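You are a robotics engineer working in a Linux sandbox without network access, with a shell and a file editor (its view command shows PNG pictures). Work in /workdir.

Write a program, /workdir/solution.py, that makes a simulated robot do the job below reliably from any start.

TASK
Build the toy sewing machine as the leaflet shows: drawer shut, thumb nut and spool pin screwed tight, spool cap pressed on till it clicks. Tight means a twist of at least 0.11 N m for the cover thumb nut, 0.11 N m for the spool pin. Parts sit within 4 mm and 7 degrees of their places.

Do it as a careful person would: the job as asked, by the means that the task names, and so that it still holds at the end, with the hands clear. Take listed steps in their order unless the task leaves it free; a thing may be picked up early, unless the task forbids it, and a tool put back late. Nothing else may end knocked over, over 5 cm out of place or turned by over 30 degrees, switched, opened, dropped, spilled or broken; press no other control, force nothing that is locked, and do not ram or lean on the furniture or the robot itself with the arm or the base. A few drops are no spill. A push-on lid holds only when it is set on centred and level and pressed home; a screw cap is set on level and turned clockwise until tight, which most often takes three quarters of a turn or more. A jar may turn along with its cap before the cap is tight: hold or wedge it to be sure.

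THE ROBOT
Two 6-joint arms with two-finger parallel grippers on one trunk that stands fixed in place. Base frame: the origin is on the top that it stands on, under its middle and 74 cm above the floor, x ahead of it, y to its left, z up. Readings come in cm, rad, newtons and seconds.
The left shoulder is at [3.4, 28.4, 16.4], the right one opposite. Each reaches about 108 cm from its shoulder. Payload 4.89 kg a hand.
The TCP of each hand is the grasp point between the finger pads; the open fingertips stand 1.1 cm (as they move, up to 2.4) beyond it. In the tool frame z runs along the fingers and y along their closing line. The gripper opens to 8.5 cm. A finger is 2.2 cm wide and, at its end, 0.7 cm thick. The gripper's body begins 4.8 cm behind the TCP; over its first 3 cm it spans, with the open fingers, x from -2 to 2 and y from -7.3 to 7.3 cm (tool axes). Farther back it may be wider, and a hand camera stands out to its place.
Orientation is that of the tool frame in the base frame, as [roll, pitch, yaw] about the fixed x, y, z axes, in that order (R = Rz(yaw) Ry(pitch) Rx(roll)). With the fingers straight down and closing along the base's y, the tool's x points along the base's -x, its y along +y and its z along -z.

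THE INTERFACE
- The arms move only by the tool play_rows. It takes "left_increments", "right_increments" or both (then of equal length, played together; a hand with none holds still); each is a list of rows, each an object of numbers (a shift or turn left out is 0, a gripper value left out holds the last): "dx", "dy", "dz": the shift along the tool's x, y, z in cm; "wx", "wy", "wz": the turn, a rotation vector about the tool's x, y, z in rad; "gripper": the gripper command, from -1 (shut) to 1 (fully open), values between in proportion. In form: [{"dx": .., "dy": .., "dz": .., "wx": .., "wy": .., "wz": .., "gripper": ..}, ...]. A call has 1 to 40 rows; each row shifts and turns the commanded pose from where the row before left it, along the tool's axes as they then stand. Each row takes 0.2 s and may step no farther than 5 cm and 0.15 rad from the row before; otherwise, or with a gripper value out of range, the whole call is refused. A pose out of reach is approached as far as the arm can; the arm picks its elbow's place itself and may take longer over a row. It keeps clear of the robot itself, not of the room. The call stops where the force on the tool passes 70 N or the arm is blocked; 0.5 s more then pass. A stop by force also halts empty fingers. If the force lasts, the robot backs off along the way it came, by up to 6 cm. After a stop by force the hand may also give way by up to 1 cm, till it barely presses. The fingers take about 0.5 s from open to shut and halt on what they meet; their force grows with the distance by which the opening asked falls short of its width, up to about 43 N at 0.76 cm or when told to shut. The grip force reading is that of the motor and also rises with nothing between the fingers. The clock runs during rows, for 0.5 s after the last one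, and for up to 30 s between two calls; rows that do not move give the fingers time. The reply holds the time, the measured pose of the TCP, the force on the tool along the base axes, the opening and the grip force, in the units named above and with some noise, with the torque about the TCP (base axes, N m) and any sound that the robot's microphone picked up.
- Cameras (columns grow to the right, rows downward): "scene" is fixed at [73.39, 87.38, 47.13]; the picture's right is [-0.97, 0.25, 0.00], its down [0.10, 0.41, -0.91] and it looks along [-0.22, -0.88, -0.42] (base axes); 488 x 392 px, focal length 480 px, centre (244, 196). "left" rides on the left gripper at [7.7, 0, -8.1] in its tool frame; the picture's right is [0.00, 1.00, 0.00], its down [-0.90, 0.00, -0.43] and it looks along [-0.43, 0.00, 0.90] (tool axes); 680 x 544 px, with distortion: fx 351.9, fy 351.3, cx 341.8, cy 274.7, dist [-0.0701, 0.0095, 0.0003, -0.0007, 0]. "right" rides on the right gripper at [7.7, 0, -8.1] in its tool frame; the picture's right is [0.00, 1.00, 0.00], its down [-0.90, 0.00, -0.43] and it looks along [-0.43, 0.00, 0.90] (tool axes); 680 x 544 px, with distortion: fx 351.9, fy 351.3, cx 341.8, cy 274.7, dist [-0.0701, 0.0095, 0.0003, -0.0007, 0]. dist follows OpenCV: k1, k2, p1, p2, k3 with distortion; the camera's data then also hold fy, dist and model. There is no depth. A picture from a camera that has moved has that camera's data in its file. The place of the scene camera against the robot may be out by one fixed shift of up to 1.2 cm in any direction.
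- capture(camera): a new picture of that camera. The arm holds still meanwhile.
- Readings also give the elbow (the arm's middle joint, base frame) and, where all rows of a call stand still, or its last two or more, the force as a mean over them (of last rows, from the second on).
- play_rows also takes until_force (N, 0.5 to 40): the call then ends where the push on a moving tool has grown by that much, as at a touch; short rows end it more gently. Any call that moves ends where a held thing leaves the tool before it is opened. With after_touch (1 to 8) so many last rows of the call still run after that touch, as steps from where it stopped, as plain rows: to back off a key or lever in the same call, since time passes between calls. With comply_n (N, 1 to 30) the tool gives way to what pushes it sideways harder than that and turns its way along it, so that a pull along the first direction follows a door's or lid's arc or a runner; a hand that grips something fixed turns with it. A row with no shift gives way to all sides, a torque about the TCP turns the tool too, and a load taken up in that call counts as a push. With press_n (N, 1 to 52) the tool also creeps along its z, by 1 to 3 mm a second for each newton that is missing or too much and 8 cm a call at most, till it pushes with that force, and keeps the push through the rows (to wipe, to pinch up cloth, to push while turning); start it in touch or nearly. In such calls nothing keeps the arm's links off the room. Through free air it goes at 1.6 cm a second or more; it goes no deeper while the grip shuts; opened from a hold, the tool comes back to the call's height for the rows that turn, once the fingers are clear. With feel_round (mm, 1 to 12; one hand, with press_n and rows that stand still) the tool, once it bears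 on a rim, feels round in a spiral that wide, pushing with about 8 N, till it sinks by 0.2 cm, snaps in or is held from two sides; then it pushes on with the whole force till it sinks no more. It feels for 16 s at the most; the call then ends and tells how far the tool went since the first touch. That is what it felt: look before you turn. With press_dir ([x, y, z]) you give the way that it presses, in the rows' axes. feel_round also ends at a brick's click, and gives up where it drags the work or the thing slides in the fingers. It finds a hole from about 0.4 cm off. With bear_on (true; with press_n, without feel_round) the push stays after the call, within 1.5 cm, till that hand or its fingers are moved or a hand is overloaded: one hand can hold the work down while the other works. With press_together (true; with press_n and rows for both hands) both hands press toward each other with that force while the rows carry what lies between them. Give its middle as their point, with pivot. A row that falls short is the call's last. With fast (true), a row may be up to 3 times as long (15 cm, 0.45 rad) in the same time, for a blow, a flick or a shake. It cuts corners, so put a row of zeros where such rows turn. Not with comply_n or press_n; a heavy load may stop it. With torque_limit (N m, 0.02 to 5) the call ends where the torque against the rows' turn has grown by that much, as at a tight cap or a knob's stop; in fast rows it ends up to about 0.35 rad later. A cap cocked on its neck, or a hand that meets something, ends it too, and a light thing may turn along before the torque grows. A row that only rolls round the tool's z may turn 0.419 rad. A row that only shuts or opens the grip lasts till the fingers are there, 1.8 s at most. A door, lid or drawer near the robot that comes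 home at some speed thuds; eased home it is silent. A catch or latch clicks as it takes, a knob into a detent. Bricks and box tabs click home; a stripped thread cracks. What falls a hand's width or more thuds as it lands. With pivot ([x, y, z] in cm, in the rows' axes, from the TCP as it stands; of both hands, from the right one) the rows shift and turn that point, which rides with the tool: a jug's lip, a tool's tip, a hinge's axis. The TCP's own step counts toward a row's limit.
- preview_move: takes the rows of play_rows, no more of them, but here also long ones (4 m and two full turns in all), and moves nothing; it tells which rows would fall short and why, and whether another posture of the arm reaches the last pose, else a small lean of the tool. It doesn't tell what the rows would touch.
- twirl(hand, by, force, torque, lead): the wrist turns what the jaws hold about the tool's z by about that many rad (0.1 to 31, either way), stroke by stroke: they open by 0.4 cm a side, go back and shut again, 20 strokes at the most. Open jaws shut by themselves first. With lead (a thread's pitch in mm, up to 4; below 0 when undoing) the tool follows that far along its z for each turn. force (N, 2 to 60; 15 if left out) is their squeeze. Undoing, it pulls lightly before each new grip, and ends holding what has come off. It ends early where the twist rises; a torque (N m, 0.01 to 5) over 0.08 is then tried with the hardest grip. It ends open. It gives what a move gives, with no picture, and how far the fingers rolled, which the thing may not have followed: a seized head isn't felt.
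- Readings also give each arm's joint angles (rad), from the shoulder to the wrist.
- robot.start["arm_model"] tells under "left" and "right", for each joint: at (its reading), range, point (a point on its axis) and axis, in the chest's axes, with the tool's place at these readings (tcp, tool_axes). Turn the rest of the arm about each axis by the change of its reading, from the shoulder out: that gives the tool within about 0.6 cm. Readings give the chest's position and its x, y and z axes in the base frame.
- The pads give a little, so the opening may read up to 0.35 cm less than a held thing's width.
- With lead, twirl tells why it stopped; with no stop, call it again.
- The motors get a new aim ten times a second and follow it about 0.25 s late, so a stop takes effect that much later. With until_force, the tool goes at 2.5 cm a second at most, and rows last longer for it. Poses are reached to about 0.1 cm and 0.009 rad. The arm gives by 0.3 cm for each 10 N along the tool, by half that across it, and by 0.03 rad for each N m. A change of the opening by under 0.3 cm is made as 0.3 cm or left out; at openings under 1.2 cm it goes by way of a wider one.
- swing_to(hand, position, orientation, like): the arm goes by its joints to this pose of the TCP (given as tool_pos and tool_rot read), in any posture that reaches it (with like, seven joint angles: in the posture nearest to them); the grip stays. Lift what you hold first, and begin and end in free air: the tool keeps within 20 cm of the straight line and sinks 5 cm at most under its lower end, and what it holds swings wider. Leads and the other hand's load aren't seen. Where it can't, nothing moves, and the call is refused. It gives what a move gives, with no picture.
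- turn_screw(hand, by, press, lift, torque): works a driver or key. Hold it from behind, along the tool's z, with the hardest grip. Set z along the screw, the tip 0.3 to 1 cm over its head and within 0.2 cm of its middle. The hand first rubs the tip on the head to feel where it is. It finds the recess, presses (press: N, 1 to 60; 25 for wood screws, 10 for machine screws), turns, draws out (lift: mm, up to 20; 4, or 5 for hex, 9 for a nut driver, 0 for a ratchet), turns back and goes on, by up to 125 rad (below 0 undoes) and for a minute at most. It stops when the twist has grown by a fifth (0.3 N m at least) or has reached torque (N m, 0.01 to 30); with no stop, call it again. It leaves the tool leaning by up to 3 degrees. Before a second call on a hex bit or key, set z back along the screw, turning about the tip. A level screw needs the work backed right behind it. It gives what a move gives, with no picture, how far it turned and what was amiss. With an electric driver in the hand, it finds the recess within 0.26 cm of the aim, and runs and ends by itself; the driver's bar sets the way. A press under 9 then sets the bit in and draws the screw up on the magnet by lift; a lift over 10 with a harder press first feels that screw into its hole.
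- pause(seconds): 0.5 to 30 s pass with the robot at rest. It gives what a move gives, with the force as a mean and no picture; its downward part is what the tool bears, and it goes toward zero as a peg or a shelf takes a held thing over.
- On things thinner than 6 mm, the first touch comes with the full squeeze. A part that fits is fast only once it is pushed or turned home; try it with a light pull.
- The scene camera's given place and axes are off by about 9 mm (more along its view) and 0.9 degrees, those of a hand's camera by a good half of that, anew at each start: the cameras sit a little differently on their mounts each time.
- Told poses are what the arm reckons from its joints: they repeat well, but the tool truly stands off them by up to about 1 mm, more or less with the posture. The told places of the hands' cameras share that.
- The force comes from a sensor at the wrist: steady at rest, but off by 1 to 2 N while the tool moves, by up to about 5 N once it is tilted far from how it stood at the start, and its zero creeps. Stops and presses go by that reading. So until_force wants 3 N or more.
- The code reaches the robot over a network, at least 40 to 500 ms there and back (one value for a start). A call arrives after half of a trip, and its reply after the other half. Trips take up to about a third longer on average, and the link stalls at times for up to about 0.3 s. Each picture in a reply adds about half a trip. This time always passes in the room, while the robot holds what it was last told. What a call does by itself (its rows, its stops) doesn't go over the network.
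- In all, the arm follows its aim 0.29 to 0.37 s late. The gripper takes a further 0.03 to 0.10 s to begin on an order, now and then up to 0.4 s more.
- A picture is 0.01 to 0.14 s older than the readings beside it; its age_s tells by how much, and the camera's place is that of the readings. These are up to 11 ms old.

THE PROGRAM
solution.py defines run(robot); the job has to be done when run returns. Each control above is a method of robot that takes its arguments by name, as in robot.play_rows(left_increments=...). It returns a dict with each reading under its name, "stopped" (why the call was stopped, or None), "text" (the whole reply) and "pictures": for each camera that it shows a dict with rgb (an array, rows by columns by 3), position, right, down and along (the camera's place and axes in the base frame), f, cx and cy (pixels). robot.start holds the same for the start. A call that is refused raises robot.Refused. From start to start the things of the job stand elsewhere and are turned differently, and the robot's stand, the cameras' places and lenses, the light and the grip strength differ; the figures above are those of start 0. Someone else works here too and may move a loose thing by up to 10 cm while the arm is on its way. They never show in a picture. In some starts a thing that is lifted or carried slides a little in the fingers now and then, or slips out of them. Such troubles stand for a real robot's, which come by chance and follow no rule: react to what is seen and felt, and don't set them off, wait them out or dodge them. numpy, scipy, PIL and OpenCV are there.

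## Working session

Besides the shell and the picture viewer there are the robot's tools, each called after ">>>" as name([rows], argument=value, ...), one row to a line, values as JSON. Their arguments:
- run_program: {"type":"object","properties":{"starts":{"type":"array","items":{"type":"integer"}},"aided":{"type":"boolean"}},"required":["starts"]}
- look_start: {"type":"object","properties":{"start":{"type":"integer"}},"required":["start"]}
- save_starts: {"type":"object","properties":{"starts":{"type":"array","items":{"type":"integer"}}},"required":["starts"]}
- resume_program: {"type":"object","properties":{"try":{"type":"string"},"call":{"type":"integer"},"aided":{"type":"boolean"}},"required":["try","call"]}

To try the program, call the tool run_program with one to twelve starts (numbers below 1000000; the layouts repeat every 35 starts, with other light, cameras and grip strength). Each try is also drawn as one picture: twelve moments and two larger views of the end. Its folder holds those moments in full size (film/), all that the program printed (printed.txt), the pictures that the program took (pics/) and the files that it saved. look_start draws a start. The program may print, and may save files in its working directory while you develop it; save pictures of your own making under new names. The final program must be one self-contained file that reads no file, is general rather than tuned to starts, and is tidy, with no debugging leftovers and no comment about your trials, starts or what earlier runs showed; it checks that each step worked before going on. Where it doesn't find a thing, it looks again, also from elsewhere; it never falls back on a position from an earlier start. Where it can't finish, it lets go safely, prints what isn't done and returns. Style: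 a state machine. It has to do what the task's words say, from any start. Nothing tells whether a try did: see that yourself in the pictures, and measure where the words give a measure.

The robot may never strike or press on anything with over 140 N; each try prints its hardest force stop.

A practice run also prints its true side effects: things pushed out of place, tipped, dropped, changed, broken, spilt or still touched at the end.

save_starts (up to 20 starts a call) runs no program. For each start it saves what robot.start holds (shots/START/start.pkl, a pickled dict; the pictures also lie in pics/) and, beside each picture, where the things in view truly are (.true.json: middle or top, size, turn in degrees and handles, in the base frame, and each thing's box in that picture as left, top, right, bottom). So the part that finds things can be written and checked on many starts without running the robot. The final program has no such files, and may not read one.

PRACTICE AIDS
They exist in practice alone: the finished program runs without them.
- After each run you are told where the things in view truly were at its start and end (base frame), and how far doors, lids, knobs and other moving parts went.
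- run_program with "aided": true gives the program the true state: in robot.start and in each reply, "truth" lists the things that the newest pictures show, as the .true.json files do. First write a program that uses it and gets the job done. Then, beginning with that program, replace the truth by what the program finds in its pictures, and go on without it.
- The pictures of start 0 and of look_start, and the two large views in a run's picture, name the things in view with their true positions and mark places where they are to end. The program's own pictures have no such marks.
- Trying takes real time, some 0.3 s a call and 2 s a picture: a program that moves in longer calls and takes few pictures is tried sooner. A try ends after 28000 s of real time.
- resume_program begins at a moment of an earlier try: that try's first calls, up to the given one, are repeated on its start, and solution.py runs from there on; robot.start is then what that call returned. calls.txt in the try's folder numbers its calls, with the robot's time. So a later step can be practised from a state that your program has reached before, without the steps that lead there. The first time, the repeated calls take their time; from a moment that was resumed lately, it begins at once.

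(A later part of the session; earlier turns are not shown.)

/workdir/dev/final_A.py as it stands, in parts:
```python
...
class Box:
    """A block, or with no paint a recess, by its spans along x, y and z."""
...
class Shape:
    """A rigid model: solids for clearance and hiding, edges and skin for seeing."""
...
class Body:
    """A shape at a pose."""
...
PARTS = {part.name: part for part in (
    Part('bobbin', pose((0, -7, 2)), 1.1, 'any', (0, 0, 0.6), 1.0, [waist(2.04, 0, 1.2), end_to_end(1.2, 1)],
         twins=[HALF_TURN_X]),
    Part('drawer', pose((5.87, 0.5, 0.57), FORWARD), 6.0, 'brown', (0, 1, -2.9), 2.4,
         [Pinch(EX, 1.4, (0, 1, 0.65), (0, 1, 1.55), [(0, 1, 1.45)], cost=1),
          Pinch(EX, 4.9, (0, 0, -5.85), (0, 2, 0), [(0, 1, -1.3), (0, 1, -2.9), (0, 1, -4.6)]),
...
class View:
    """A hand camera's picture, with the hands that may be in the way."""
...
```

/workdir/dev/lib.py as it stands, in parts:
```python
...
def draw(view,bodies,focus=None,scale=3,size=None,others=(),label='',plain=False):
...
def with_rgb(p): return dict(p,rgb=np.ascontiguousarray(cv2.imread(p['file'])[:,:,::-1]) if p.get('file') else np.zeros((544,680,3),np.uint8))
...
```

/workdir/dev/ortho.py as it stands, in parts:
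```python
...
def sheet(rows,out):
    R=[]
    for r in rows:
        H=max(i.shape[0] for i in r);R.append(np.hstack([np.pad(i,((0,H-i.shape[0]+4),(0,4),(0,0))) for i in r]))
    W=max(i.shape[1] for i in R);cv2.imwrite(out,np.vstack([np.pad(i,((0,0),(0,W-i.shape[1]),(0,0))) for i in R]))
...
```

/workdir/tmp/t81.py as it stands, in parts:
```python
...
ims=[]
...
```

View /workdir/tmp/a.png

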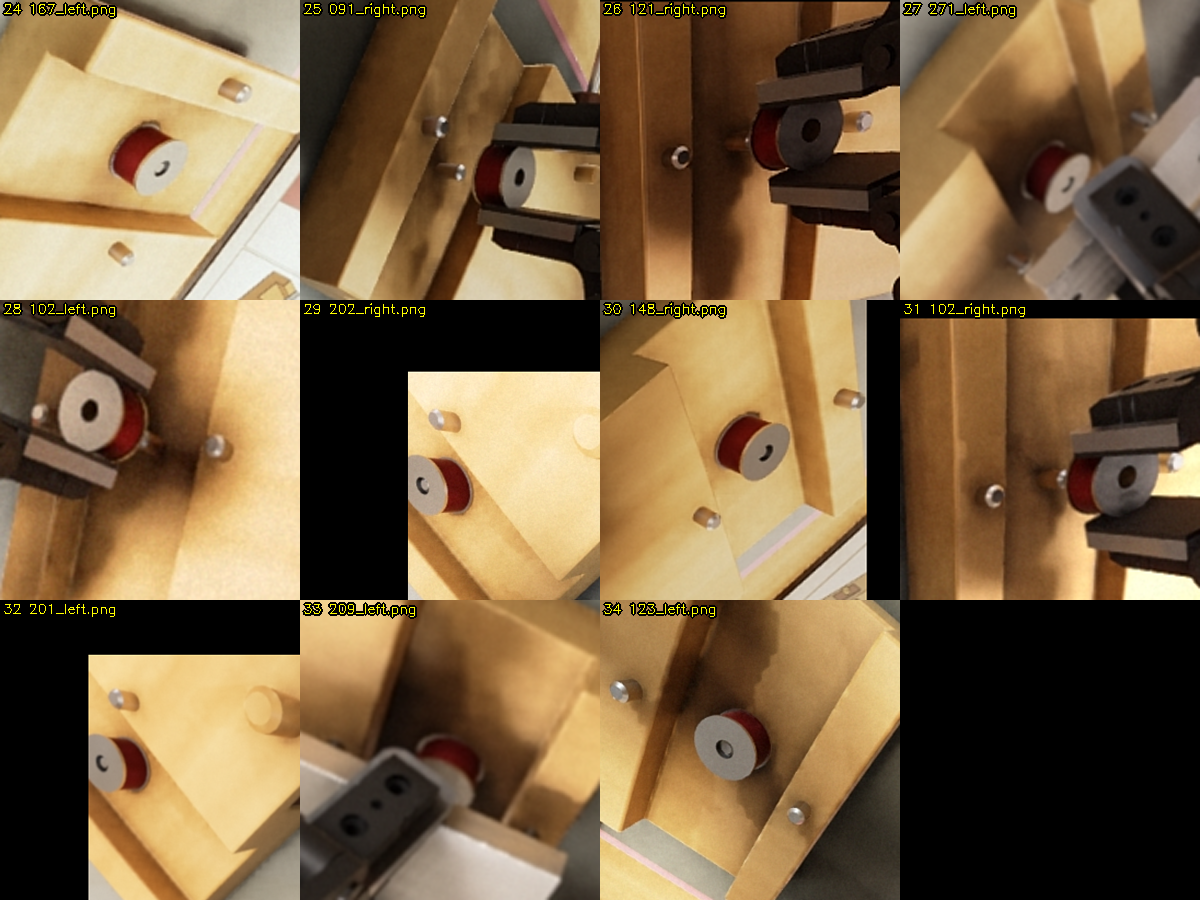

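```bash
cd /workdir && python3 - <<'E'
s=open('tmp/t81.py').read()
s=s[:s.index("    got=[]")]+'''    after={25:91,26:121,28:102,31:102}.get(s);seat=B@PARTS['bobbin'].seat
    for f in [f for f in F if after and int(os.path.basename(f).split('_')[0])>after+6][:2]:
        v=View(with_rgb(dict(json.load(open(f[:-3]+'json')),file=f)),np.zeros(6),np.ones(3,np.float32),[])
        ims.append(draw(v,[],Body(Shape(Box((-3,3),(-3,3),(0,1),'wood'),step=2),seat),size=300,label=f'{s} {os.path.basename(f)}'))
sheet(ims,4)
'''
open('tmp/t83.py','w').write(s)
E
python3 tmp/t83.py > /dev/null
for r in runs/039_start37 runs/039_start43 runs/04[56]_*; do echo $r $(awk '{printf "%s", ($4=="capture"?"C":".")}' $r/calls.txt | tail -c 62); done; grep -A14 '== cap insert' runs/039_start37/notes.txt | grep -E '==|heard' | cut -c1-170
```

```text
runs/039_start37 ...C.C.CC.........C.C.C.C.C.C.....C.C.CC........C..C.C.C.C.C..
runs/039_start43 C.C.C.C.C.C...C.....C.C.CC.......C..C.C.C.C.C....C.C.....C.C..
runs/045_start24 CC..........C.C.C.C.C.C.....C.C.CC...............C.C.C.C.C.C..
runs/045_start25 ...C.C.CC........C..C.C.C.C.C.....C.C.CC........C..C.C.C.C.C..
runs/045_start26 ...C..C.C.C.C..C.....C.C.CC.......C..C.C.C.C.C...C.C.....C.C..
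runs/045_start27 .C.C.C..C.C...C.....C.C.CC........C..C.C.C.C.C...C.C.....C.C..
runs/046_start28 ...C.C..C.C.C..C.....C.C.CC.......C..C.C.C.C.C...C.C.....C.C..
runs/046_start29 .C.C.CC.........C.C.C.C.C...C.....C.C.CC.........C.C.C.C.C.C..
runs/046_start30 ..C.C.CC.........C.C.C.C.C...C.....C.C.CC........C.C.C.C.C.C..
runs/046_start31 ..C.C.C.C.C...C.....C.C.CC........C..C.C.C.C.C...C.C.....C.C..
runs/046_start32 .....C.C.C.C.C.C.....C.C.CC........C..C.C.C.C.C...C.C....C.C..
runs/046_start33 ...C..C.C.C.C..C.....C.C.CC........C.C.C.C.C.C...C.C.....C.C..
runs/046_start34 ....C.C.C.C.C.C.....C.C.CC.........C.C.C.C.C.C...C.C.....C.C..
[647 138s] == cap insert
[651 138s] == cap click
[652 138s]   >> play_rows {'press_n': 25, 'press_dir': [0.023821474086273366, 0.005783397652275432, 0.999699499691757]} heard: snap F [-4.6, 1.3, 25.9] gap 1.760
[652 138s] == cap release
[654 138s] == cap check
```

View /workdir/tmp/a.png

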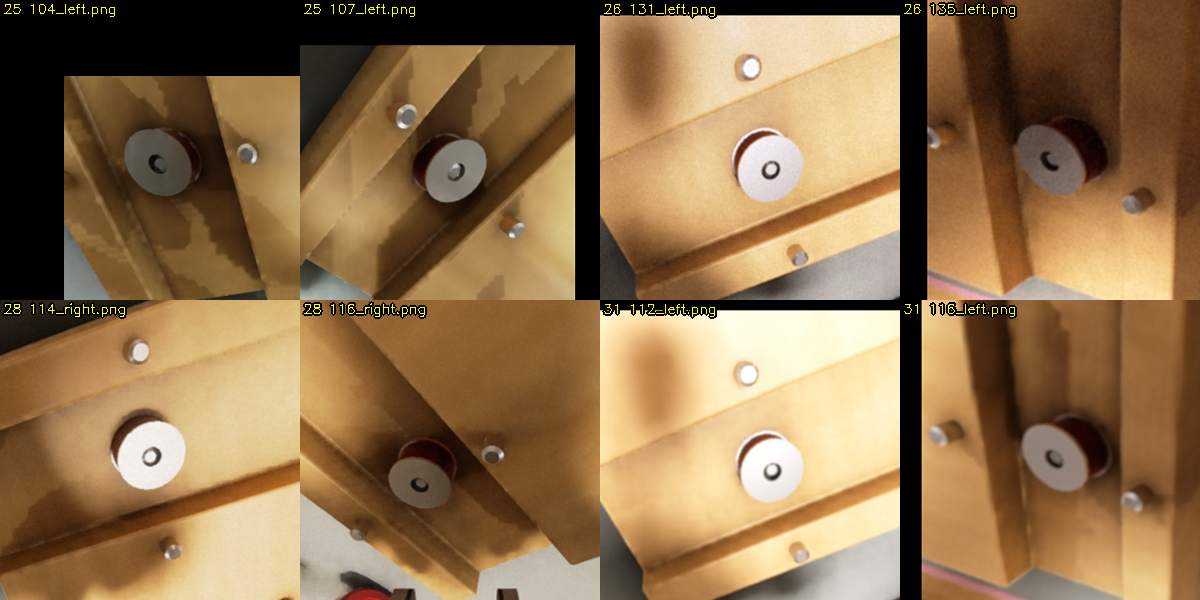

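```bash
cd /workdir && md5sum solution.py dev/final_A.py && wc -l solution.py && ls runs/045_start24 && cat runs/045_start24/printed.txt && wc -l runs/045_start24/calls.txt && head -5 runs/045_start24/calls.txt
```

```text
df8add4ddbb9189cef3cd4243b65e5ec  solution.py
df8add4ddbb9189cef3cd4243b65e5ec  dev/final_A.py
2639 solution.py
calls.txt
film
film.png
pics
printed.txt
solution.py
The sewing machine is built.
737 runs/045_start24/calls.txt
1 2.1 s play_rows
2 4.4 s play_rows
3 7.9 s play_rows
4 8.2 s capture
5 11.0 s play_rows
```

```bash
cd /workdir && grep -n "click\|heard\|def press\|def state_\|^class \|^def run" solution.py
```

```text
104:class Box:
117:class Turned:
124:class Hole:
132:class Seam:
143:class Shape:
282:class Body:
425:class Pinch:
445:class Part:
456:    finish: str = None          # what is left to do once it is on: shut, screw or click
547:         host='pin', finish='click', short=0.15))}
559:class View:
619:class Matches:
838:class Arm:
903:class Rig:
920:    def clicked(self):
921:        return any(sound in str(self.reading.get('heard')) for sound in ('snap', 'click'))
949:    def press(self, hand, way, force, rows, **options):
998:class Colours:
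1054:class Volume:
1287:class Search:
1378:class Trouble(Exception):
1382:class Lost(Trouble):
1396:class Room:
1666:class Grip:
1708:class Plan:
1720:class Planner:
1920:class Job:
2011:        return self.part.finish not in ('screw', 'click') or self.part.name in self.fastened
2478:        return {'screw': self.screw, 'click': self.click}.get(part.finish, self.release)
2500:    def click(self):
2502:        if self.rig.clicked():
2521:        if self.part.finish == 'click' and self.part.name not in self.fastened:
2541:    def press(self):
2542:        """Press on the part with the fingertips, harder each time, until it clicks."""
2547:            if self.rig.clicked():
2638:def run(robot):
```

```bash
cd /workdir && sed -n 1915,2300p solution.py
```

```text
    return [choice[1:] for choice in sorted(found, key=lambda choice: -choice[0])]


# -------------------------------------------------------------------- the job

class Job:
    """The state machine.  Each state is a method that returns the next one."""

    SURVEY = [(51, 27, 30, -1.57, 0), (46, 6, 30, -0.5, 0), (42, 30, 30, 0.3, 0), (50, 28, 30, 1.57, 0),
              (57, 22, 30, 2.35, 0), (60, 6, 30, 2.55, 0), (47, 25, 33, 2.6, -0.3)]
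    READING = (42, 20, 32, -2.95, -0.4)
    MOST_TRIES = 14
    TIGHT = 0.16                        # the least twist to accept at the wrist (N m)
    SNUG = {'nut': 0.22, 'pin': 0.29}   # the twist to aim for; part of the pin's goes into raising the arm
    DRAG = 0.14                         # how far the arm's head is carried along when the pin is screwed tight
    REVIEWS = {'pin': ['plate'], 'cap': ['knob', 'drawer']}     # what to look at again once a part is in

    def __init__(self, robot):
        self.rig, self.halts = Rig(robot), (Trouble, robot.Refused)
        self.room = Room(self.rig)
        self.bodies = self.room.bodies
        self.seated, self.fastened = [], set()
        self.part = self.plan = None
        self.leaflet_y = None       # where the leaflet stood at first
        self.leaflet_moves = 0
        self.aside = False          # whether the part is only to get out of another's way
        self.failed, self.tries, self.lost = [], 0, False
        self.doubted, self.strays, self.missed = set(), [], {}
        self.to_review = []
        self.overviews = itertools.count()

    def run(self):
        state = self.survey
        while state and self.tries < self.MOST_TRIES:
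            try:
                state = state()
            except self.halts as trouble:
                print(f'{self.part.name if self.part else "table"}: {trouble}')
                self.tries += 1
                self.lost = isinstance(trouble, Lost)
                state = self.recover
        self.finish()

    # ---- helpers

    @property
    def body(self):
        return self.bodies[self.part.name]

    @property
    def machine(self):
        return [self.bodies[name] for name in ('base', *self.seated)]

    @property
    def upper(self):
        """The arm and the parts that are on it."""
        return [self.bodies[name] for name in self.seated if 'arm' in (name, PARTS[name].host)]

    @property
    def way(self):
        return self.bodies['base'].pose[:3, :3] @ self.part.way

    @property
    def others(self):
        return self.room.without(self.part.name)

    @property
    def neighbours(self):
        """The other parts that are still loose."""
        return [part for name, part in PARTS.items()
                if name in self.bodies and name not in self.seated and part is not self.part]

    def seat(self):
        """Where the part belongs, as its host now stands."""
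        frame = self.bodies[self.part.host].pose
        if self.part.host in PARTS:
            frame = frame @ inv(PARTS[self.part.host].seat)
        return self.part.nearest(frame @ self.part.seat, self.body.pose)

    def offset(self):
        """How far the part stands out from its seat, how far aside, and how far it is turned."""
        self.room.without()
        seat = self.seat()
        miss = self.body.centre - Body(self.part.shape, seat).centre
        return miss @ self.way, norm(np.cross(miss, self.way)), self.part.apart(seat, self.body.pose)[1]

    def guided(self):
        """Whether the part has entered what leads it to its seat."""
        out, aside, turned = self.offset()
        play = 1.0 if self.part.finish == 'screw' else 0.35
        return -0.4 < out < self.part.depth - 0.3 and aside < play and turned < 0.12

    def home(self):
        return self.offset()[0] < 0.28

    def fast(self):
        return self.part.finish not in ('screw', 'click') or self.part.name in self.fastened

    def tool_for(self, frame, above=0.0):
        """The tool's pose that puts the held part at a pose, or so far short of it."""
        return shifted(frame, above * self.way) @ inv(self.room.loads[self.plan.hand][1])

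    def note_held(self, frame):
        self.room.loads[self.plan.hand] = self.part.name, inv(self.rig.tool(self.plan.hand)) @ frame

    def holds(self, within=0.4):
        return abs(self.rig.gap(self.plan.hand) - self.plan.grip.width) < within

    def overview(self):
        """Views of the whole table, from other places each time."""
        views, turn = [], next(self.overviews) % 3
        for hand in HANDS:
            self.room.make_way(hand)
            self.room.shape_hand(hand, OPEN)
        for hand in HANDS:
            for place in self.SURVEY + turn * np.array([1, 2.5, -2, -0.15, 0]):
                with contextlib.suppress(Trouble):
                    self.room.go(hand, stance(hand, *place), still=0)
                    views.append(self.rig.look(hand))
            self.room.park(hand)
        return views

    def find_all(self):
        """Look all over the table for the loose parts, first where they were last seen."""
        search = Search(self.overview(), [name for name in PARTS if name not in self.seated], self.bodies)
        for name in set(search.names) & set(self.bodies):
            search.consider(name, self.bodies[name].pose[None], reach=0.3)
        found = search.scan(*self.bodies['mat'].pose[:3, 3] + [[-33, -60, 0.3], [25, 60, 20]], (4, 8, 16))
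        self.bodies.update(found)

    def study(self, body, count):
        """Close views, from several sides, of what is bare of a body."""
        views, near, points = [], 11 + body.shape.reach / 2, body.skin
        bare = np.min([each.distance(points, 0.2) for each in self.room.without() if each is not body], 0)
        points = thinned(points[bare > bare.max() - 0.08], body.shape.reach / 4)
        for _ in range(count):
            views += self.room.look(points, views, away=(near, near + 8))
        return views

    def look_round(self, place, count):
        """Views from high up of what lies round a place."""
        views, free = [], [hand for hand in HANDS if hand not in self.room.loads]
        for _ in range(count):
            views += self.room.look(place * [1, 1, 0] + 10 * ring(8) + 2 * EZ, views, free, (28, 36), (0.9, 1.3))
        return views

    def track_machine(self, views):
        """Follow the base, which is loose, with all that is on it.  Gives how far it has moved."""
        base, others = self.bodies['base'], self.room.without('base')
        poses, support, _ = refine(BASE, base.pose[None], views, others, give=LEVEL)
        for enough, shifts, turns in ((0.4, [0, -1, 1], [0, -0.1, 0.1]),
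                                      (0.3, spread(-10, 10, 2.5), spread(-0.6, 0.6, 0.2))):
            if support.max() < enough:
                views = views + self.look_round(base.centre, 1)
                guesses = nudged(base.pose, grid(shifts, shifts, [0], [0], [0], turns))
                guesses, support, _ = refine(BASE, guesses, views, others, (24, 18, 12, 8, 5, 3), LEVEL)
                guesses = np.vstack([poses[:1], guesses[np.argsort(-support)[:5]]])
                poses, support, _ = refine(BASE, guesses, views, others, give=LEVEL)
        if support.max() < 0.25:
            raise Trouble('the base is not to be seen')
        move, before = poses[np.argmax(support)] @ inv(base.pose), base.skin
        for body in self.machine:
            body.pose = move @ body.pose
        self.track_arm(views)
        return norm(base.skin - before).max()

    def track_arm(self, views):
        """Follow the arm, which can swing round the rod until it is clamped, with all that is on it."""
        pivot, angles = pose(put(self.bodies['base'].pose, ROD_TOP)[0]), spread(-0.12, 0.12, 0.006)
        swings = pivot @ pose(axes=rot(angles[:, None] * EZ)) @ inv(pivot)
        borne = -20 * np.abs(angles)
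        for body in self.upper:
            others = [each for each in self.room.without() if each is not body]
            borne += np.prod(edge_support(body.shape, swings @ body.pose, views, others, blur=2), 0)
        for body in self.upper:
            body.pose = swings[np.argmax(borne)] @ body.pose

    def mind_neighbours(self, views):
        """Note the loose parts that the views should show and do not."""
        for part in self.neighbours:
            body, others = self.bodies[part.name], self.room.without(part.name)
            near = [view for view in views if norm(view.pose[:3, 3] - body.centre) < 32
                    and view.sees(thinned(body.skin, 0.8), others).mean() > 0.7][-2:]
            if near and part.name not in self.doubted:
                score = best_fit(part, body.pose[None], near, others, reach=0.35, rounds=1)[1]
                if score < 0.13:
                    self.doubted.add(part.name)
                    self.strays.append(part.name)

    def find_near(self, name):
        """Look for a part round the place where it was last seen.  Gives whether it is there."""
        place = self.bodies[name].centre * [1, 1, 0]
        search = Search(self.look_round(place, 4), [name], self.bodies)
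        search.consider(name, self.bodies[name].pose[None], rivals=False)
        found = search.scan(place + [-15, -15, 0.3], place + [15, 15, 20], (3, 6))
        found.update(search.sweep(name, self.bodies[name].pose))
        self.bodies.update(found)
        return bool(found)

    def reach_out(self, choices):
        """Take shut fingers to the first of these poses that can be reached.  Gives the hand."""
        for hand, tool in choices:
            with contextlib.suppress(Trouble):
                self.room.shape_hand(hand, 0)
                self.room.go(hand, tool)
                return hand
        return None

    def point_at(self, points, push, stroke, name, costs=0.0):
        """Set shut fingertips before one of some points on the named body, ready to push.  Gives the hand."""
        hand = self.reach_out(touches(self.room, HANDS, np.reshape(points, (-1, 3)), push, stroke, [name], (), costs))
        if not hand:
            raise Trouble(f'no way to push the {name}')
        return hand

    def tuck_in(self):
        self.room.tucked = True
        for hand in HANDS:
            with contextlib.suppress(*self.halts):
                self.room.make_way(hand)

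    def track_leaflet(self):
        leaflet, views = self.bodies['leaflet'], []
        for hand in HANDS:
            with contextlib.suppress(Trouble):
                self.room.go(hand, stance(hand, *self.READING))
                views.append(self.rig.look(hand))
        guesses = nudged(leaflet.pose, grid([0, -1, 1], [0, -1.5, 1.5], [0], [0], [0], [0, -0.08, 0.08]))
        poses, support, _ = refine(LEAFLET, guesses, views, self.room.without('leaflet'), (10, 7, 5, 3, 2), LEVEL)
        if support.max() > 0.25:
            leaflet.pose = poses[np.argmax(support)]

    def move_leaflet(self, goal):
        """Push the leaflet along by its side edge until its middle is at a y."""
        leaflet, shift = self.bodies['leaflet'], self.room.leaflet_shift(goal)
        if norm(shift) < 0.5:
            return
        edge = put(leaflet.pose, grid([-0.15], [-np.sign(shift[1]) * LEAFLET.hi[1]], spread(6, 20, 2)))
        hand = self.point_at(edge, unit(shift), norm(shift), 'leaflet', 0.2 * np.abs(edge - leaflet.centre)[:, 0])
        start = shifted(self.rig.aims[hand], HOVER * unit(shift))
        self.room.slide(hand, shifted(start, shift), 0.3, until_force=20)
        leaflet.pose = shifted(leaflet.pose, (self.rig.tool(hand) - start)[:3, 3] * [1, 1, 0])
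        self.room.slide(hand, shifted(self.rig.tool(hand), -2.5 * unit(shift)), 0.6)
        self.track_leaflet()

    # ---- states: finding

    def survey(self):
        """Find the mat, the base and the parts, and set the cameras right."""
        views, mounts = self.overview(), list(self.rig.mounts.values())
        mat, base = find_mat_and_base(views, mounts)
        if edge_support(BASE, base.pose[None], views)[0][0] < 0.3:
            raise Trouble('the base is not to be seen')
        self.bodies.update(mat=mat, base=base, holders=Body(HOLDERS, mat.pose), leaflet=find_leaflet(views, mat)[0])
        clutter = find_clutter(views, mat, [self.bodies['leaflet']])
        if clutter:
            self.bodies['clutter'] = clutter
        search = Search(views, list(PARTS), self.bodies)
        for part in PARTS.values():
            if part.home is not None:
                search.consider(part.name, (mat.pose @ part.home)[None], rivals=False, reach=0.3)
        self.bodies.update(search.scan(*mat.pose[:3, 3] + [[-33, -53, 0.3], [25, 53, 13]], (2, 4, 8)))
        for hand in HANDS:
            close = []
            for _ in range(4):
                close += self.room.look(thinned(base.skin, 2.0), close, [hand], (16, 24))
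            views += close
        adjust([([mat, self.bodies['holders']], LEVEL), ([base], LEVEL)], views,
               self.room.without('mat', 'holders', 'base'), (5, 4, 3, 2, 2), mounts)
        self.track_leaflet()
        self.leaflet_y, self.room.tucked = self.bodies['leaflet'].centre[1], False
        return self.find_missing

    def find_missing(self):
        """A part that has not been seen may be in the way of the others: look again."""
        for _ in range(2):
            if set(PARTS) - set(self.bodies):
                self.find_all()
        return self.next_part

    def next_part(self):
        """Turn to the first part that is not in yet, or to what is in its way."""
        self.part = next((part for name, part in PARTS.items() if name not in self.seated), None)
        self.plan, self.failed, self.aside = None, [], False
        if self.to_review:
            return self.review
        if not self.part:
            return None
        if self.leaflet_moves < 5 and norm(self.room.leaflet_shift(self.room.leaflet_place())) > 0.9:
            return self.centre_leaflet
        if self.part.name == 'drawer':
            way = Body(DRAWER_WAY, self.bodies['base'].pose)
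            for part in self.neighbours:
                if way.distance(self.bodies[part.name].skin, 1).min() < 0:
                    self.part, self.aside = part, True
                    return self.locate
        return self.square_arm if self.part.name == 'pin' else self.locate

    def centre_leaflet(self):
        """Move the leaflet midway between the shoulders, where neither upper arm meets it."""
        self.leaflet_moves += 1
        self.move_leaflet(self.room.leaflet_place())
        return self.next_part

    def locate(self):
        """Look closely at the part where it was last seen."""
        if self.part.name not in self.bodies:
            raise Lost('it is not to be seen')
        views = self.study(self.body, 3)
        if not views:
            raise Trouble('no view of it')
        frame, score = best_fit(self.part, self.body.pose[None], views, self.others, reach=0.35)
        if score < 0.2:
            raise Lost('it is not where it was')
        self.body.pose = frame
        self.missed.pop(self.part.name, None)
        if not self.aside and self.guided() and self.home() and self.fast() and self.tries % 3:
            return self.check
        self.mind_neighbours(views)
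        return self.find_strays if self.strays else self.choose_grip

    def search(self):
        """The part has moved: look round its last place, then round the one where it was first missed."""
        if self.part.name in self.bodies:
            for frame in (self.body.pose, self.missed.setdefault(self.part.name, self.body.pose)):
                self.body.pose = frame
                if self.find_near(self.part.name):
                    return self.locate
        return self.resurvey

    def resurvey(self):
        self.track_leaflet()
        self.find_all()
        return self.next_part

    def find_strays(self):
        """Other parts have moved: find them, so as not to run into them."""
        while self.strays:
            self.find_near(self.strays.pop())
        return self.choose_grip

    # ---- states: moving a part

    def choose_grip(self):
        seat = self.bodies['base'].pose @ self.part.seat if self.aside else self.seat()
        plan = Planner(self.room, self.part, self.seated, self.failed).plan(seat, self.aside)
        if not plan:
            return self.put_back if self.room.loads else self.make_room
        self.plan = plan
        return self.carry if self.room.loads else self.pick

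    def make_room(self):
        """There is no way to move the part: lay aside a neighbour, if it is they that hinder it."""
        def possible_without(*parts):
            return Planner(self.room, self.part, self.seated, [], [part.name for part in parts]).plan(self.seat())

        gaps = {part: self.body.distance(self.bodies[part.name].skin, 9).min() for part in self.neighbours}
        near = [part for part in sorted(gaps, key=gaps.get) if gaps[part] < 9]
        if self.aside or not near or not (self.tries % 2 or possible_without(*near)):
            return self.shove
        self.part, self.aside, self.failed = next(filter(possible_without, near), near[0]), True, []
        self.tries += 1
        return self.locate

    def shove(self):
        """No grip gets at the part where it lies: push it toward free room with the fingertips."""
        skin, ways, stroke = self.body.skin, ring(12), 5
        points = skin[::4] + spread(0, stroke, 1)[:, None, None, None] * ways[:, None]
        free = np.min([body.distance(points, 9) for body in self.room.without(self.part.name, 'mat')], 0)
        worth = np.where(free.min((0, 2)) > min(free[0].min(), 0.3) - 0.1, np.sqrt(free[-1].clip(0)).mean(1), 0)
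        for way in ways[np.argsort(-worth)[:np.count_nonzero(worth)]]:
            rear = skin[skin @ way < min(skin @ way) + 0.3].mean(0) + [0 * EZ, 0.25 * EZ, 0.5 * EZ]
            heights = rear[:, 2] - rear[0, 2]
            hand = self.reach_out(touches(self.room, HANDS, rear, way, stroke, [self.part.name], (), heights))
            if hand:
                self.room.slide(hand, shifted(self.rig.aims[hand], (HOVER + stroke) * way), 0.2, until_force=4)
                self.body.pose = shifted(self.body.pose, stroke * way)
                self.room.slide(hand, backed(shifted(self.rig.tool(hand), -0.5 * way), STANDOFF), 0.6)
                self.tries += 1
                return self.search
        raise Trouble('no way to move it')

    def pick(self):
        rig, plan, hand = self.rig, self.plan, self.plan.hand
        self.failed.append(plan)
        self.room.shape_hand(hand, plan.opening)
```

```bash
cd /workdir && sed -n 2300,2639p solution.py
```

```text
        self.room.shape_hand(hand, plan.opening)
        self.room.go(hand, backed(plan.start @ plan.grip.tool, STANDOFF))
        views = [rig.look(hand)]
        support, seen = edge_support(self.part.shape, plan.start[None], views, self.others, blur=2.5)
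        if support[0] < 0.2 and seen[0] > 25:
            raise Lost('it has moved')
        self.mind_neighbours(views)
        if self.strays:
            raise Trouble(f'the {self.strays[0]} beside it has moved')
        if (self.room.slide(hand, backed(plan.start @ plan.grip.tool, 0.5), 0.3, still=0, until_force=8)
                or self.room.slide(hand, plan.start @ plan.grip.tool, 0.2, until_force=8)):
            raise Trouble('the fingers met something')
        meant, before = inv(plan.grip.tool), inv(rig.tool(hand)) @ plan.start
        rig.grip(hand, 0)
        if not self.holds(within=0.2):
            raise Trouble('it is not between the fingers')
        self.room.loads[hand] = self.part.name, nudged(meant, twist_between(meant, before) * [1, 0, 1, 0, 1, 0])
        guided = not self.aside and self.guided()
        if guided and self.part.finish == 'screw':
            return self.screw
        return self.insert if guided and plan.final and self.tries % 2 else self.lift

    def raise_load(self):
        """Raise the held part, or draw it out if it is in or on something."""
        hand = self.plan.hand
        out, aside, turned = (np.inf,) * 3 if self.aside else self.offset()
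        if out < self.part.depth and aside < 0.6 and turned < 0.3:
            stopped = any(self.room.slide(hand, self.tool_for(self.seat(), above), step, until_force=8)
                          for above, step in ((out + 0.3, 0.1), (self.part.depth + HOVER, 0.3)))
        else:
            stopped = any(self.room.slide(hand, shifted(self.rig.aims[hand], shift), 0.5, still=0, until_force=15)
                          for shift in self.room.way_out(self.part))
        if stopped or not self.holds():
            raise Trouble('it did not come away')

    def lift(self):
        self.raise_load()
        return self.carry

    def withdraw(self):
        self.raise_load()
        return self.choose_grip if self.tries % 4 else self.put_back

    def carry(self):
        self.room.go(self.plan.hand, self.tool_for(shifted(self.plan.end, self.plan.path)))
        if not self.holds():
            raise Trouble('it slipped on the way')
        return self.align

    def align(self):
        """See from two sides how the part sits in the fingers and where its seat is."""
        plan, part, hand = self.plan, self.part, self.plan.hand
        others, views = self.others, [self.rig.look(hand)]
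        points = thinned(self.body.skin, 0.7)
        near = np.min([body.distance(points, 9) for body in (self.machine if plan.final else others)], 0)
        for _ in range(2 if plan.final else 1):
            views += self.room.look(points[near < near.min() + 3], views, [other(hand)], (13, 26), (0.15, 0.9))
        views[0] = self.rig.look(hand)
        self.room.without()
        drift = self.track_machine(views) if plan.final else 0
        expected = self.body.pose
        guesses = np.array([expected, *[hunt(part.shape, expected[None], views, others, r)[0] for r in (0.2, 0.5)]])
        poses, support, _ = refine(part.shape, guesses, views, others, (5, 4, 3, 2))
        if support.max() < 0.2 or not self.holds():
            raise Trouble('it is not to be seen in the fingers')
        self.body.pose = part.nearest(poses[np.argmax(support + [0.03, 0, 0])], expected)
        groups = [([self.body], (0.2, 0.2, 0.2, 0.1, 0.1, 0.1))]
        if plan.final:
            host = self.bodies[part.host]
            groups.append(([b for b in self.machine if b is not host or part.host == 'base'], LEVEL))
            if part.host != 'base':
                groups.append(([host], LOOSE))
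        moved = [body for bodies, _ in groups for body in bodies]
        adjust(groups, views, [body for body in others if body not in moved], (8, 5, 4, 3, 2, 2))
        self.note_held(self.body.pose)
        shift, angle = part.apart(expected, self.body.pose)
        if drift > 0.8 or shift > 0.3 or angle > 0.1:
            raise Trouble('it has slid in the fingers, or its seat has moved')
        self.room.clear_line(hand, self.tool_for(plan.end))
        if not plan.final:
            return self.set_down
        return self.hook if part.name == 'cover' else self.insert if self.way[2] > 0.5 else self.steady

    def set_down(self):
        """Lay the part on the mat.  If it came from close by the machine, see whether that has moved."""
        hand = self.plan.hand
        self.room.slide(hand, self.tool_for(shifted(self.plan.end, 0.4 * EZ)), 0.3)
        self.room.slide(hand, self.tool_for(self.plan.end), 0.1, until_force=5)
        self.let_go()
        if any(body.distance(put(self.plan.start, self.part.shape.skin), 2).min() < 1 for body in self.machine):
            self.track_machine(self.study(self.bodies['base'], 2))
        if len(self.failed) > self.MOST_TRIES:
            raise Trouble('no grip will do')
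        return self.note_aside if self.aside else self.locate

    def note_aside(self):
        """See how the part lies now, and go back to the one that it was in the way of."""
        frame, score = best_fit(self.part, self.body.pose[None], self.study(self.body, 2), self.others)
        if score > 0.2:
            self.body.pose = frame
        else:
            self.find_near(self.part.name)
        return self.next_part

    def lay_back(self):
        """Take the held part back to where it was picked up."""
        hand, tool = self.plan.hand, self.failed[-1].start @ self.failed[-1].grip.tool
        tools = shifted(tool, spread(2, 16, 1)[:, None] * EZ)
        self.room.go(hand, tools[np.argmax(self.room.way_room(hand, tools).min(0) > 0.5)])
        self.room.slide(hand, tool, 0.15, until_force=5)
        self.let_go()

    def put_back(self):
        self.lay_back()
        return self.locate

    # ---- states: fitting a part

    def steady(self):
        """Hold the base down with the free hand, since the part comes from the side."""
        ends = [self.tool_for(self.seat(), above) for above in (self.part.short, self.part.depth + HOVER)]
        spots = grid([-4.5, -2, 0.5], spread(-9, 9, 1.5), [3.4])
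        hand = self.room.holder = self.reach_out(touches(
            self.room, [other(self.plan.hand)], put(self.bodies['base'].pose, spots), -EZ, -0.6, (), ends,
            0.12 * np.abs(spots[:, 1] - self.part.seat[1, 3] / 2)))
        if hand:
            self.room.slide(hand, shifted(self.rig.aims[hand], (0.1 - HOVER) * EZ), 0.2, until_force=5)
            self.rig.press(hand, -EZ, 20, 8, bear_on=True)
        return self.insert

    def hook(self):
        """Start the cover on the arm's stud and the base's rod.

        The arm droops until it is clamped, so its stud leans away from the rod.  The cover is
        tipped on to the stud, draws it upright, and only then comes down on the rod.
        """
        stud, rod = put(self.bodies['arm'].pose, STUD_TOP)[0], put(self.bodies['base'].pose, ROD_TOP)[0]
        span, apart = ROD_TOP[0, 1] - STUD_TOP[0, 1], (rod - stud) * [1, 1, 0]
        level = np.array([np.cross(unit(apart), EZ), unit(apart), EZ]).T
        mouth = put(inv(self.part.seat), STUD_TOP)[0] * [1, 1, 0]
        tip, drawn = (rod[2] - stud[2] + 0.65) / span, stud + apart - span * unit(apart)
        for place, height, angle in ((stud, 0.7, tip), (stud, 0.3, tip), (stud, -0.45, tip), (drawn, -0.42, tip),
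                                     (drawn, -0.5, tip / 2), (drawn, -0.65, 0)):
            frame = pose(place + height * EZ, level @ rot(angle * EX)) @ pose(-mouth)
            stopped = self.room.slide(self.plan.hand, self.tool_for(frame), 0.08, until_force=5)
            if stopped:
                raise Trouble('it does not go on the studs')
        return self.insert

    def advance(self, above, step):
        """Lead the part along the way to its seat until it is so far short of it.  Gives whether it got there."""
        if self.offset()[0] > above + 0.12:
            force = 5 if self.room.holder or self.way[2] > 0.5 else 3.2
            self.room.slide(self.plan.hand, self.tool_for(self.seat(), above), step, until_force=force)
        if not self.holds():
            raise Trouble('it slipped at its seat')
        return self.offset()[0] < max(above + 0.22, 0.36)

    def feel(self):
        """Feel round for the seat.  If the part sinks, that tells where it truly is in the fingers."""
        hand, before = self.plan.hand, self.offset()[0]
        if self.room.holder or self.way[2] > 0.5:
            self.rig.press(hand, -self.way, 5, 3, feel_round=2.5)
        if self.offset()[0] > max(before - 0.2, 0.36):
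            raise Trouble('it does not go into its seat')
        skin = self.body.skin
        tip = put(inv(self.body.pose), skin[skin @ self.way < min(skin @ self.way) + 0.3]).mean(0)
        miss = (put(self.seat(), tip[None]) - put(self.body.pose, tip[None]))[0]
        self.note_held(shifted(self.body.pose, miss - self.way * (miss @ self.way)))

    def insert(self):
        part, short = self.part, self.plan.short
        for above, step in ((part.depth + 0.7, 0.3), (part.depth + 0.3, 0.15), (part.depth - 0.6, 0.1),
                            (1.1, 0.35), (0, 0.12)):
            if not self.advance(max(above, short), step):
                self.feel()
        if self.offset()[0] > short + 0.36 and not self.advance(short, 0.1):
            raise Trouble('it sticks short of its seat')
        return {'screw': self.screw, 'click': self.click}.get(part.finish, self.release)

    def screw(self):
        """Run the part down its thread and tighten it.  A weak grip slips early, so less is asked each round."""
        rig, hand, snug = self.rig, self.plan.hand, self.SNUG[self.part.name]
        self.room.park(other(hand))
        self.room.without()
        self.room.loads.pop(hand)
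        rig.grip(hand, self.plan.grip.width + LET_GO)
        seat, tool = self.seat(), rig.aims[hand]
        axis = seat[:3, 2] * np.sign(seat[:3, 2] @ tool[:3, 2])
        place = seat[:3, 3] + axis * (axis @ (tool - seat)[:3, 3])
        self.room.slide(hand, pose(place, swing(tool[:3, 2], axis) @ tool[:3, :3]), 0.1)
        for least in np.linspace(snug, self.TIGHT, 7):
            stopped = rig.call('twirl', hand=hand, by=25, force=25, torque=self.TIGHT, lead=1.5)
            rig.reckon(hand, rig.tool(hand))
            if stopped and rig.tighten(hand, snug) > least:
                self.fastened.add(self.part.name)
                break
        self.body.pose = seat
        return self.release

    def click(self):
        self.rig.press(self.plan.hand, -self.way, 25, 12)
        if self.rig.clicked():
            self.fastened.add(self.part.name)
        return self.release

    def let_go(self):
        hand = self.plan.hand
        self.room.without()
        self.room.loads.pop(hand, None)
        self.rig.grip(hand, max(self.plan.grip.width + LET_GO, self.rig.gap(hand)))
        self.room.slide(hand, backed(self.rig.tool(hand), STANDOFF), 0.8)
        self.unhand_base()

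    def unhand_base(self):
        if self.room.holder:
            self.room.slide(self.room.holder, shifted(self.rig.tool(self.room.holder), STANDOFF * EZ), 0.4)
        self.room.holder = None

    def release(self):
        self.let_go()
        if self.part.finish == 'click' and self.part.name not in self.fastened:
            return self.press
        return self.push if self.part.finish == 'shut' else self.check

    def outermost(self):
        """The middle of the part's face that looks away from its seat."""
        skin = self.body.skin
        return skin[skin @ self.way > max(skin @ self.way) - 0.1].mean(0)

    def push(self):
        """Slide the part the rest of its way with the fingertips."""
        left = self.offset()[0]
        hand = self.point_at(self.outermost(), -self.way, left, self.part.name)
        start = shifted(self.rig.aims[hand], -HOVER * self.way)
        if not self.room.slide(hand, shifted(start, -self.way * (left - 0.4)), 0.25, still=0, until_force=4):
            self.room.slide(hand, shifted(start, -self.way * (left + 0.2)), 0.06, until_force=4)
        self.body.pose = self.seat()
        self.room.slide(hand, shifted(self.rig.tool(hand), 2 * self.way), 0.6)
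        return self.check

    def press(self):
        """Press on the part with the fingertips, harder each time, until it clicks."""
        hand = self.point_at(self.outermost(), -self.way, 0.3, self.part.name)
        self.room.slide(hand, shifted(self.rig.aims[hand], -HOVER * self.way), 0.15, until_force=4)
        for force in (35, 52):
            self.rig.press(hand, -self.way, force, 12)
            if self.rig.clicked():
                break
        self.fastened.add(self.part.name)
        self.room.slide(hand, shifted(self.rig.tool(hand), 2.5 * self.way), 0.3)
        return self.check

    def square_arm(self):
        """The arm has play on the pillar: set its head square over the base before the pin clamps it."""
        arm, base, upper = self.bodies['arm'], self.bodies['base'], self.upper
        for _ in range(4):
            views = self.study(arm, 2)
            self.track_machine(views)
            lower = [body for body in self.machine if body not in upper]
            adjust([(lower, LEVEL), *[([body], LOOSE) for body in upper]], views,
                   self.room.without('base', *self.seated), (10, 7, 5, 3, 2, 2))
            miss = put(inv(base.pose) @ arm.pose, ARM_HEAD)[0, 0] - self.DRAG
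            if abs(miss) < 0.11:
                break
            side = np.sign(miss) * base.pose[:3, 0]
            hand = self.point_at(put(arm.pose, ARM_HEAD)[0] + side * arm.shape.hi[0], -side, abs(miss), 'arm')
            start = self.rig.aims[hand]
            self.room.slide(hand, shifted(start, -side * (HOVER + abs(miss))), 0.1, until_force=5)
            self.room.slide(hand, start, 0.5)
        return self.locate

    def check(self):
        """See that the part sits in its seat."""
        views = self.study(self.body, 2)
        self.track_machine(views)
        shape, others = self.part.shape, self.others
        if self.part.host != 'base':
            adjust([([self.bodies[self.part.host]], LOOSE)], views, self.room.without(self.part.host), (8, 5, 3, 2))
        guided = shifted(self.seat(), spread(-0.12, self.part.depth, 0.06)[:, None] * self.way)
        guided = guided[[np.argmax(edge_support(shape, guided, views, others, blur=1.5)[0])]]
        fits = [refine(shape, guided, views, others, (3, 2, 2), GUIDED),
                refine(shape, hunt(shape, np.array([self.body.pose, *guided]), views, others, 0.3), views, others)]
        poses, support, _ = map(np.concatenate, zip(*fits))
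        self.body.pose = poses[np.argmax(support * [1.35, 1, 1])]
        if support.max() < 0.2 or not self.guided():
            raise Trouble('it is not in its seat')
        if not self.home():
            raise Trouble('it is not home')
        if not self.fast():
            raise Trouble('it is not fast')
        self.seated.append(self.part.name)
        self.to_review += self.REVIEWS.get(self.part.name, [])
        self.tries = 0
        return self.next_part

    def review(self):
        """Look once more at a part that may have been shaken out meanwhile."""
        self.part = PARTS[self.to_review.pop()]
        self.seated.remove(self.part.name)
        return self.check

    # ---- states: trouble and the end

    def recover(self):
        if not self.part:
            return self.survey
        self.unhand_base()
        if self.room.loads and self.holds():
            return self.withdraw
        lost = self.lost or bool(self.room.loads)
        if self.plan:
            self.let_go()
        self.plan = None
        if self.tries % 4 == 0:
            return self.resurvey
        if lost:
            return self.search
        sideways = not self.aside and self.way[2] < 0.5 and self.part.name in self.bodies
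        return self.push if sideways and self.guided() and self.tries % 3 else self.locate

    def finish(self):
        """Let go, set the leaflet back where it stood and take the hands away."""
        for step in (self.unhand_base, self.raise_load, self.lay_back, self.let_go):
            with contextlib.suppress(*self.halts):
                if self.room.loads:
                    step()
        self.tuck_in()
        for _ in range(3):
            if self.leaflet_moves and norm(self.room.leaflet_shift(self.leaflet_y)) > 2:
                with contextlib.suppress(*self.halts):
                    self.track_leaflet()
                    self.move_leaflet(self.leaflet_y)
                self.tuck_in()
        missing = [name for name in PARTS if name not in self.seated]
        print('Not done: ' + ', '.join(missing) if missing else 'The sewing machine is built.')


def run(robot):
    Job(robot).run()
```

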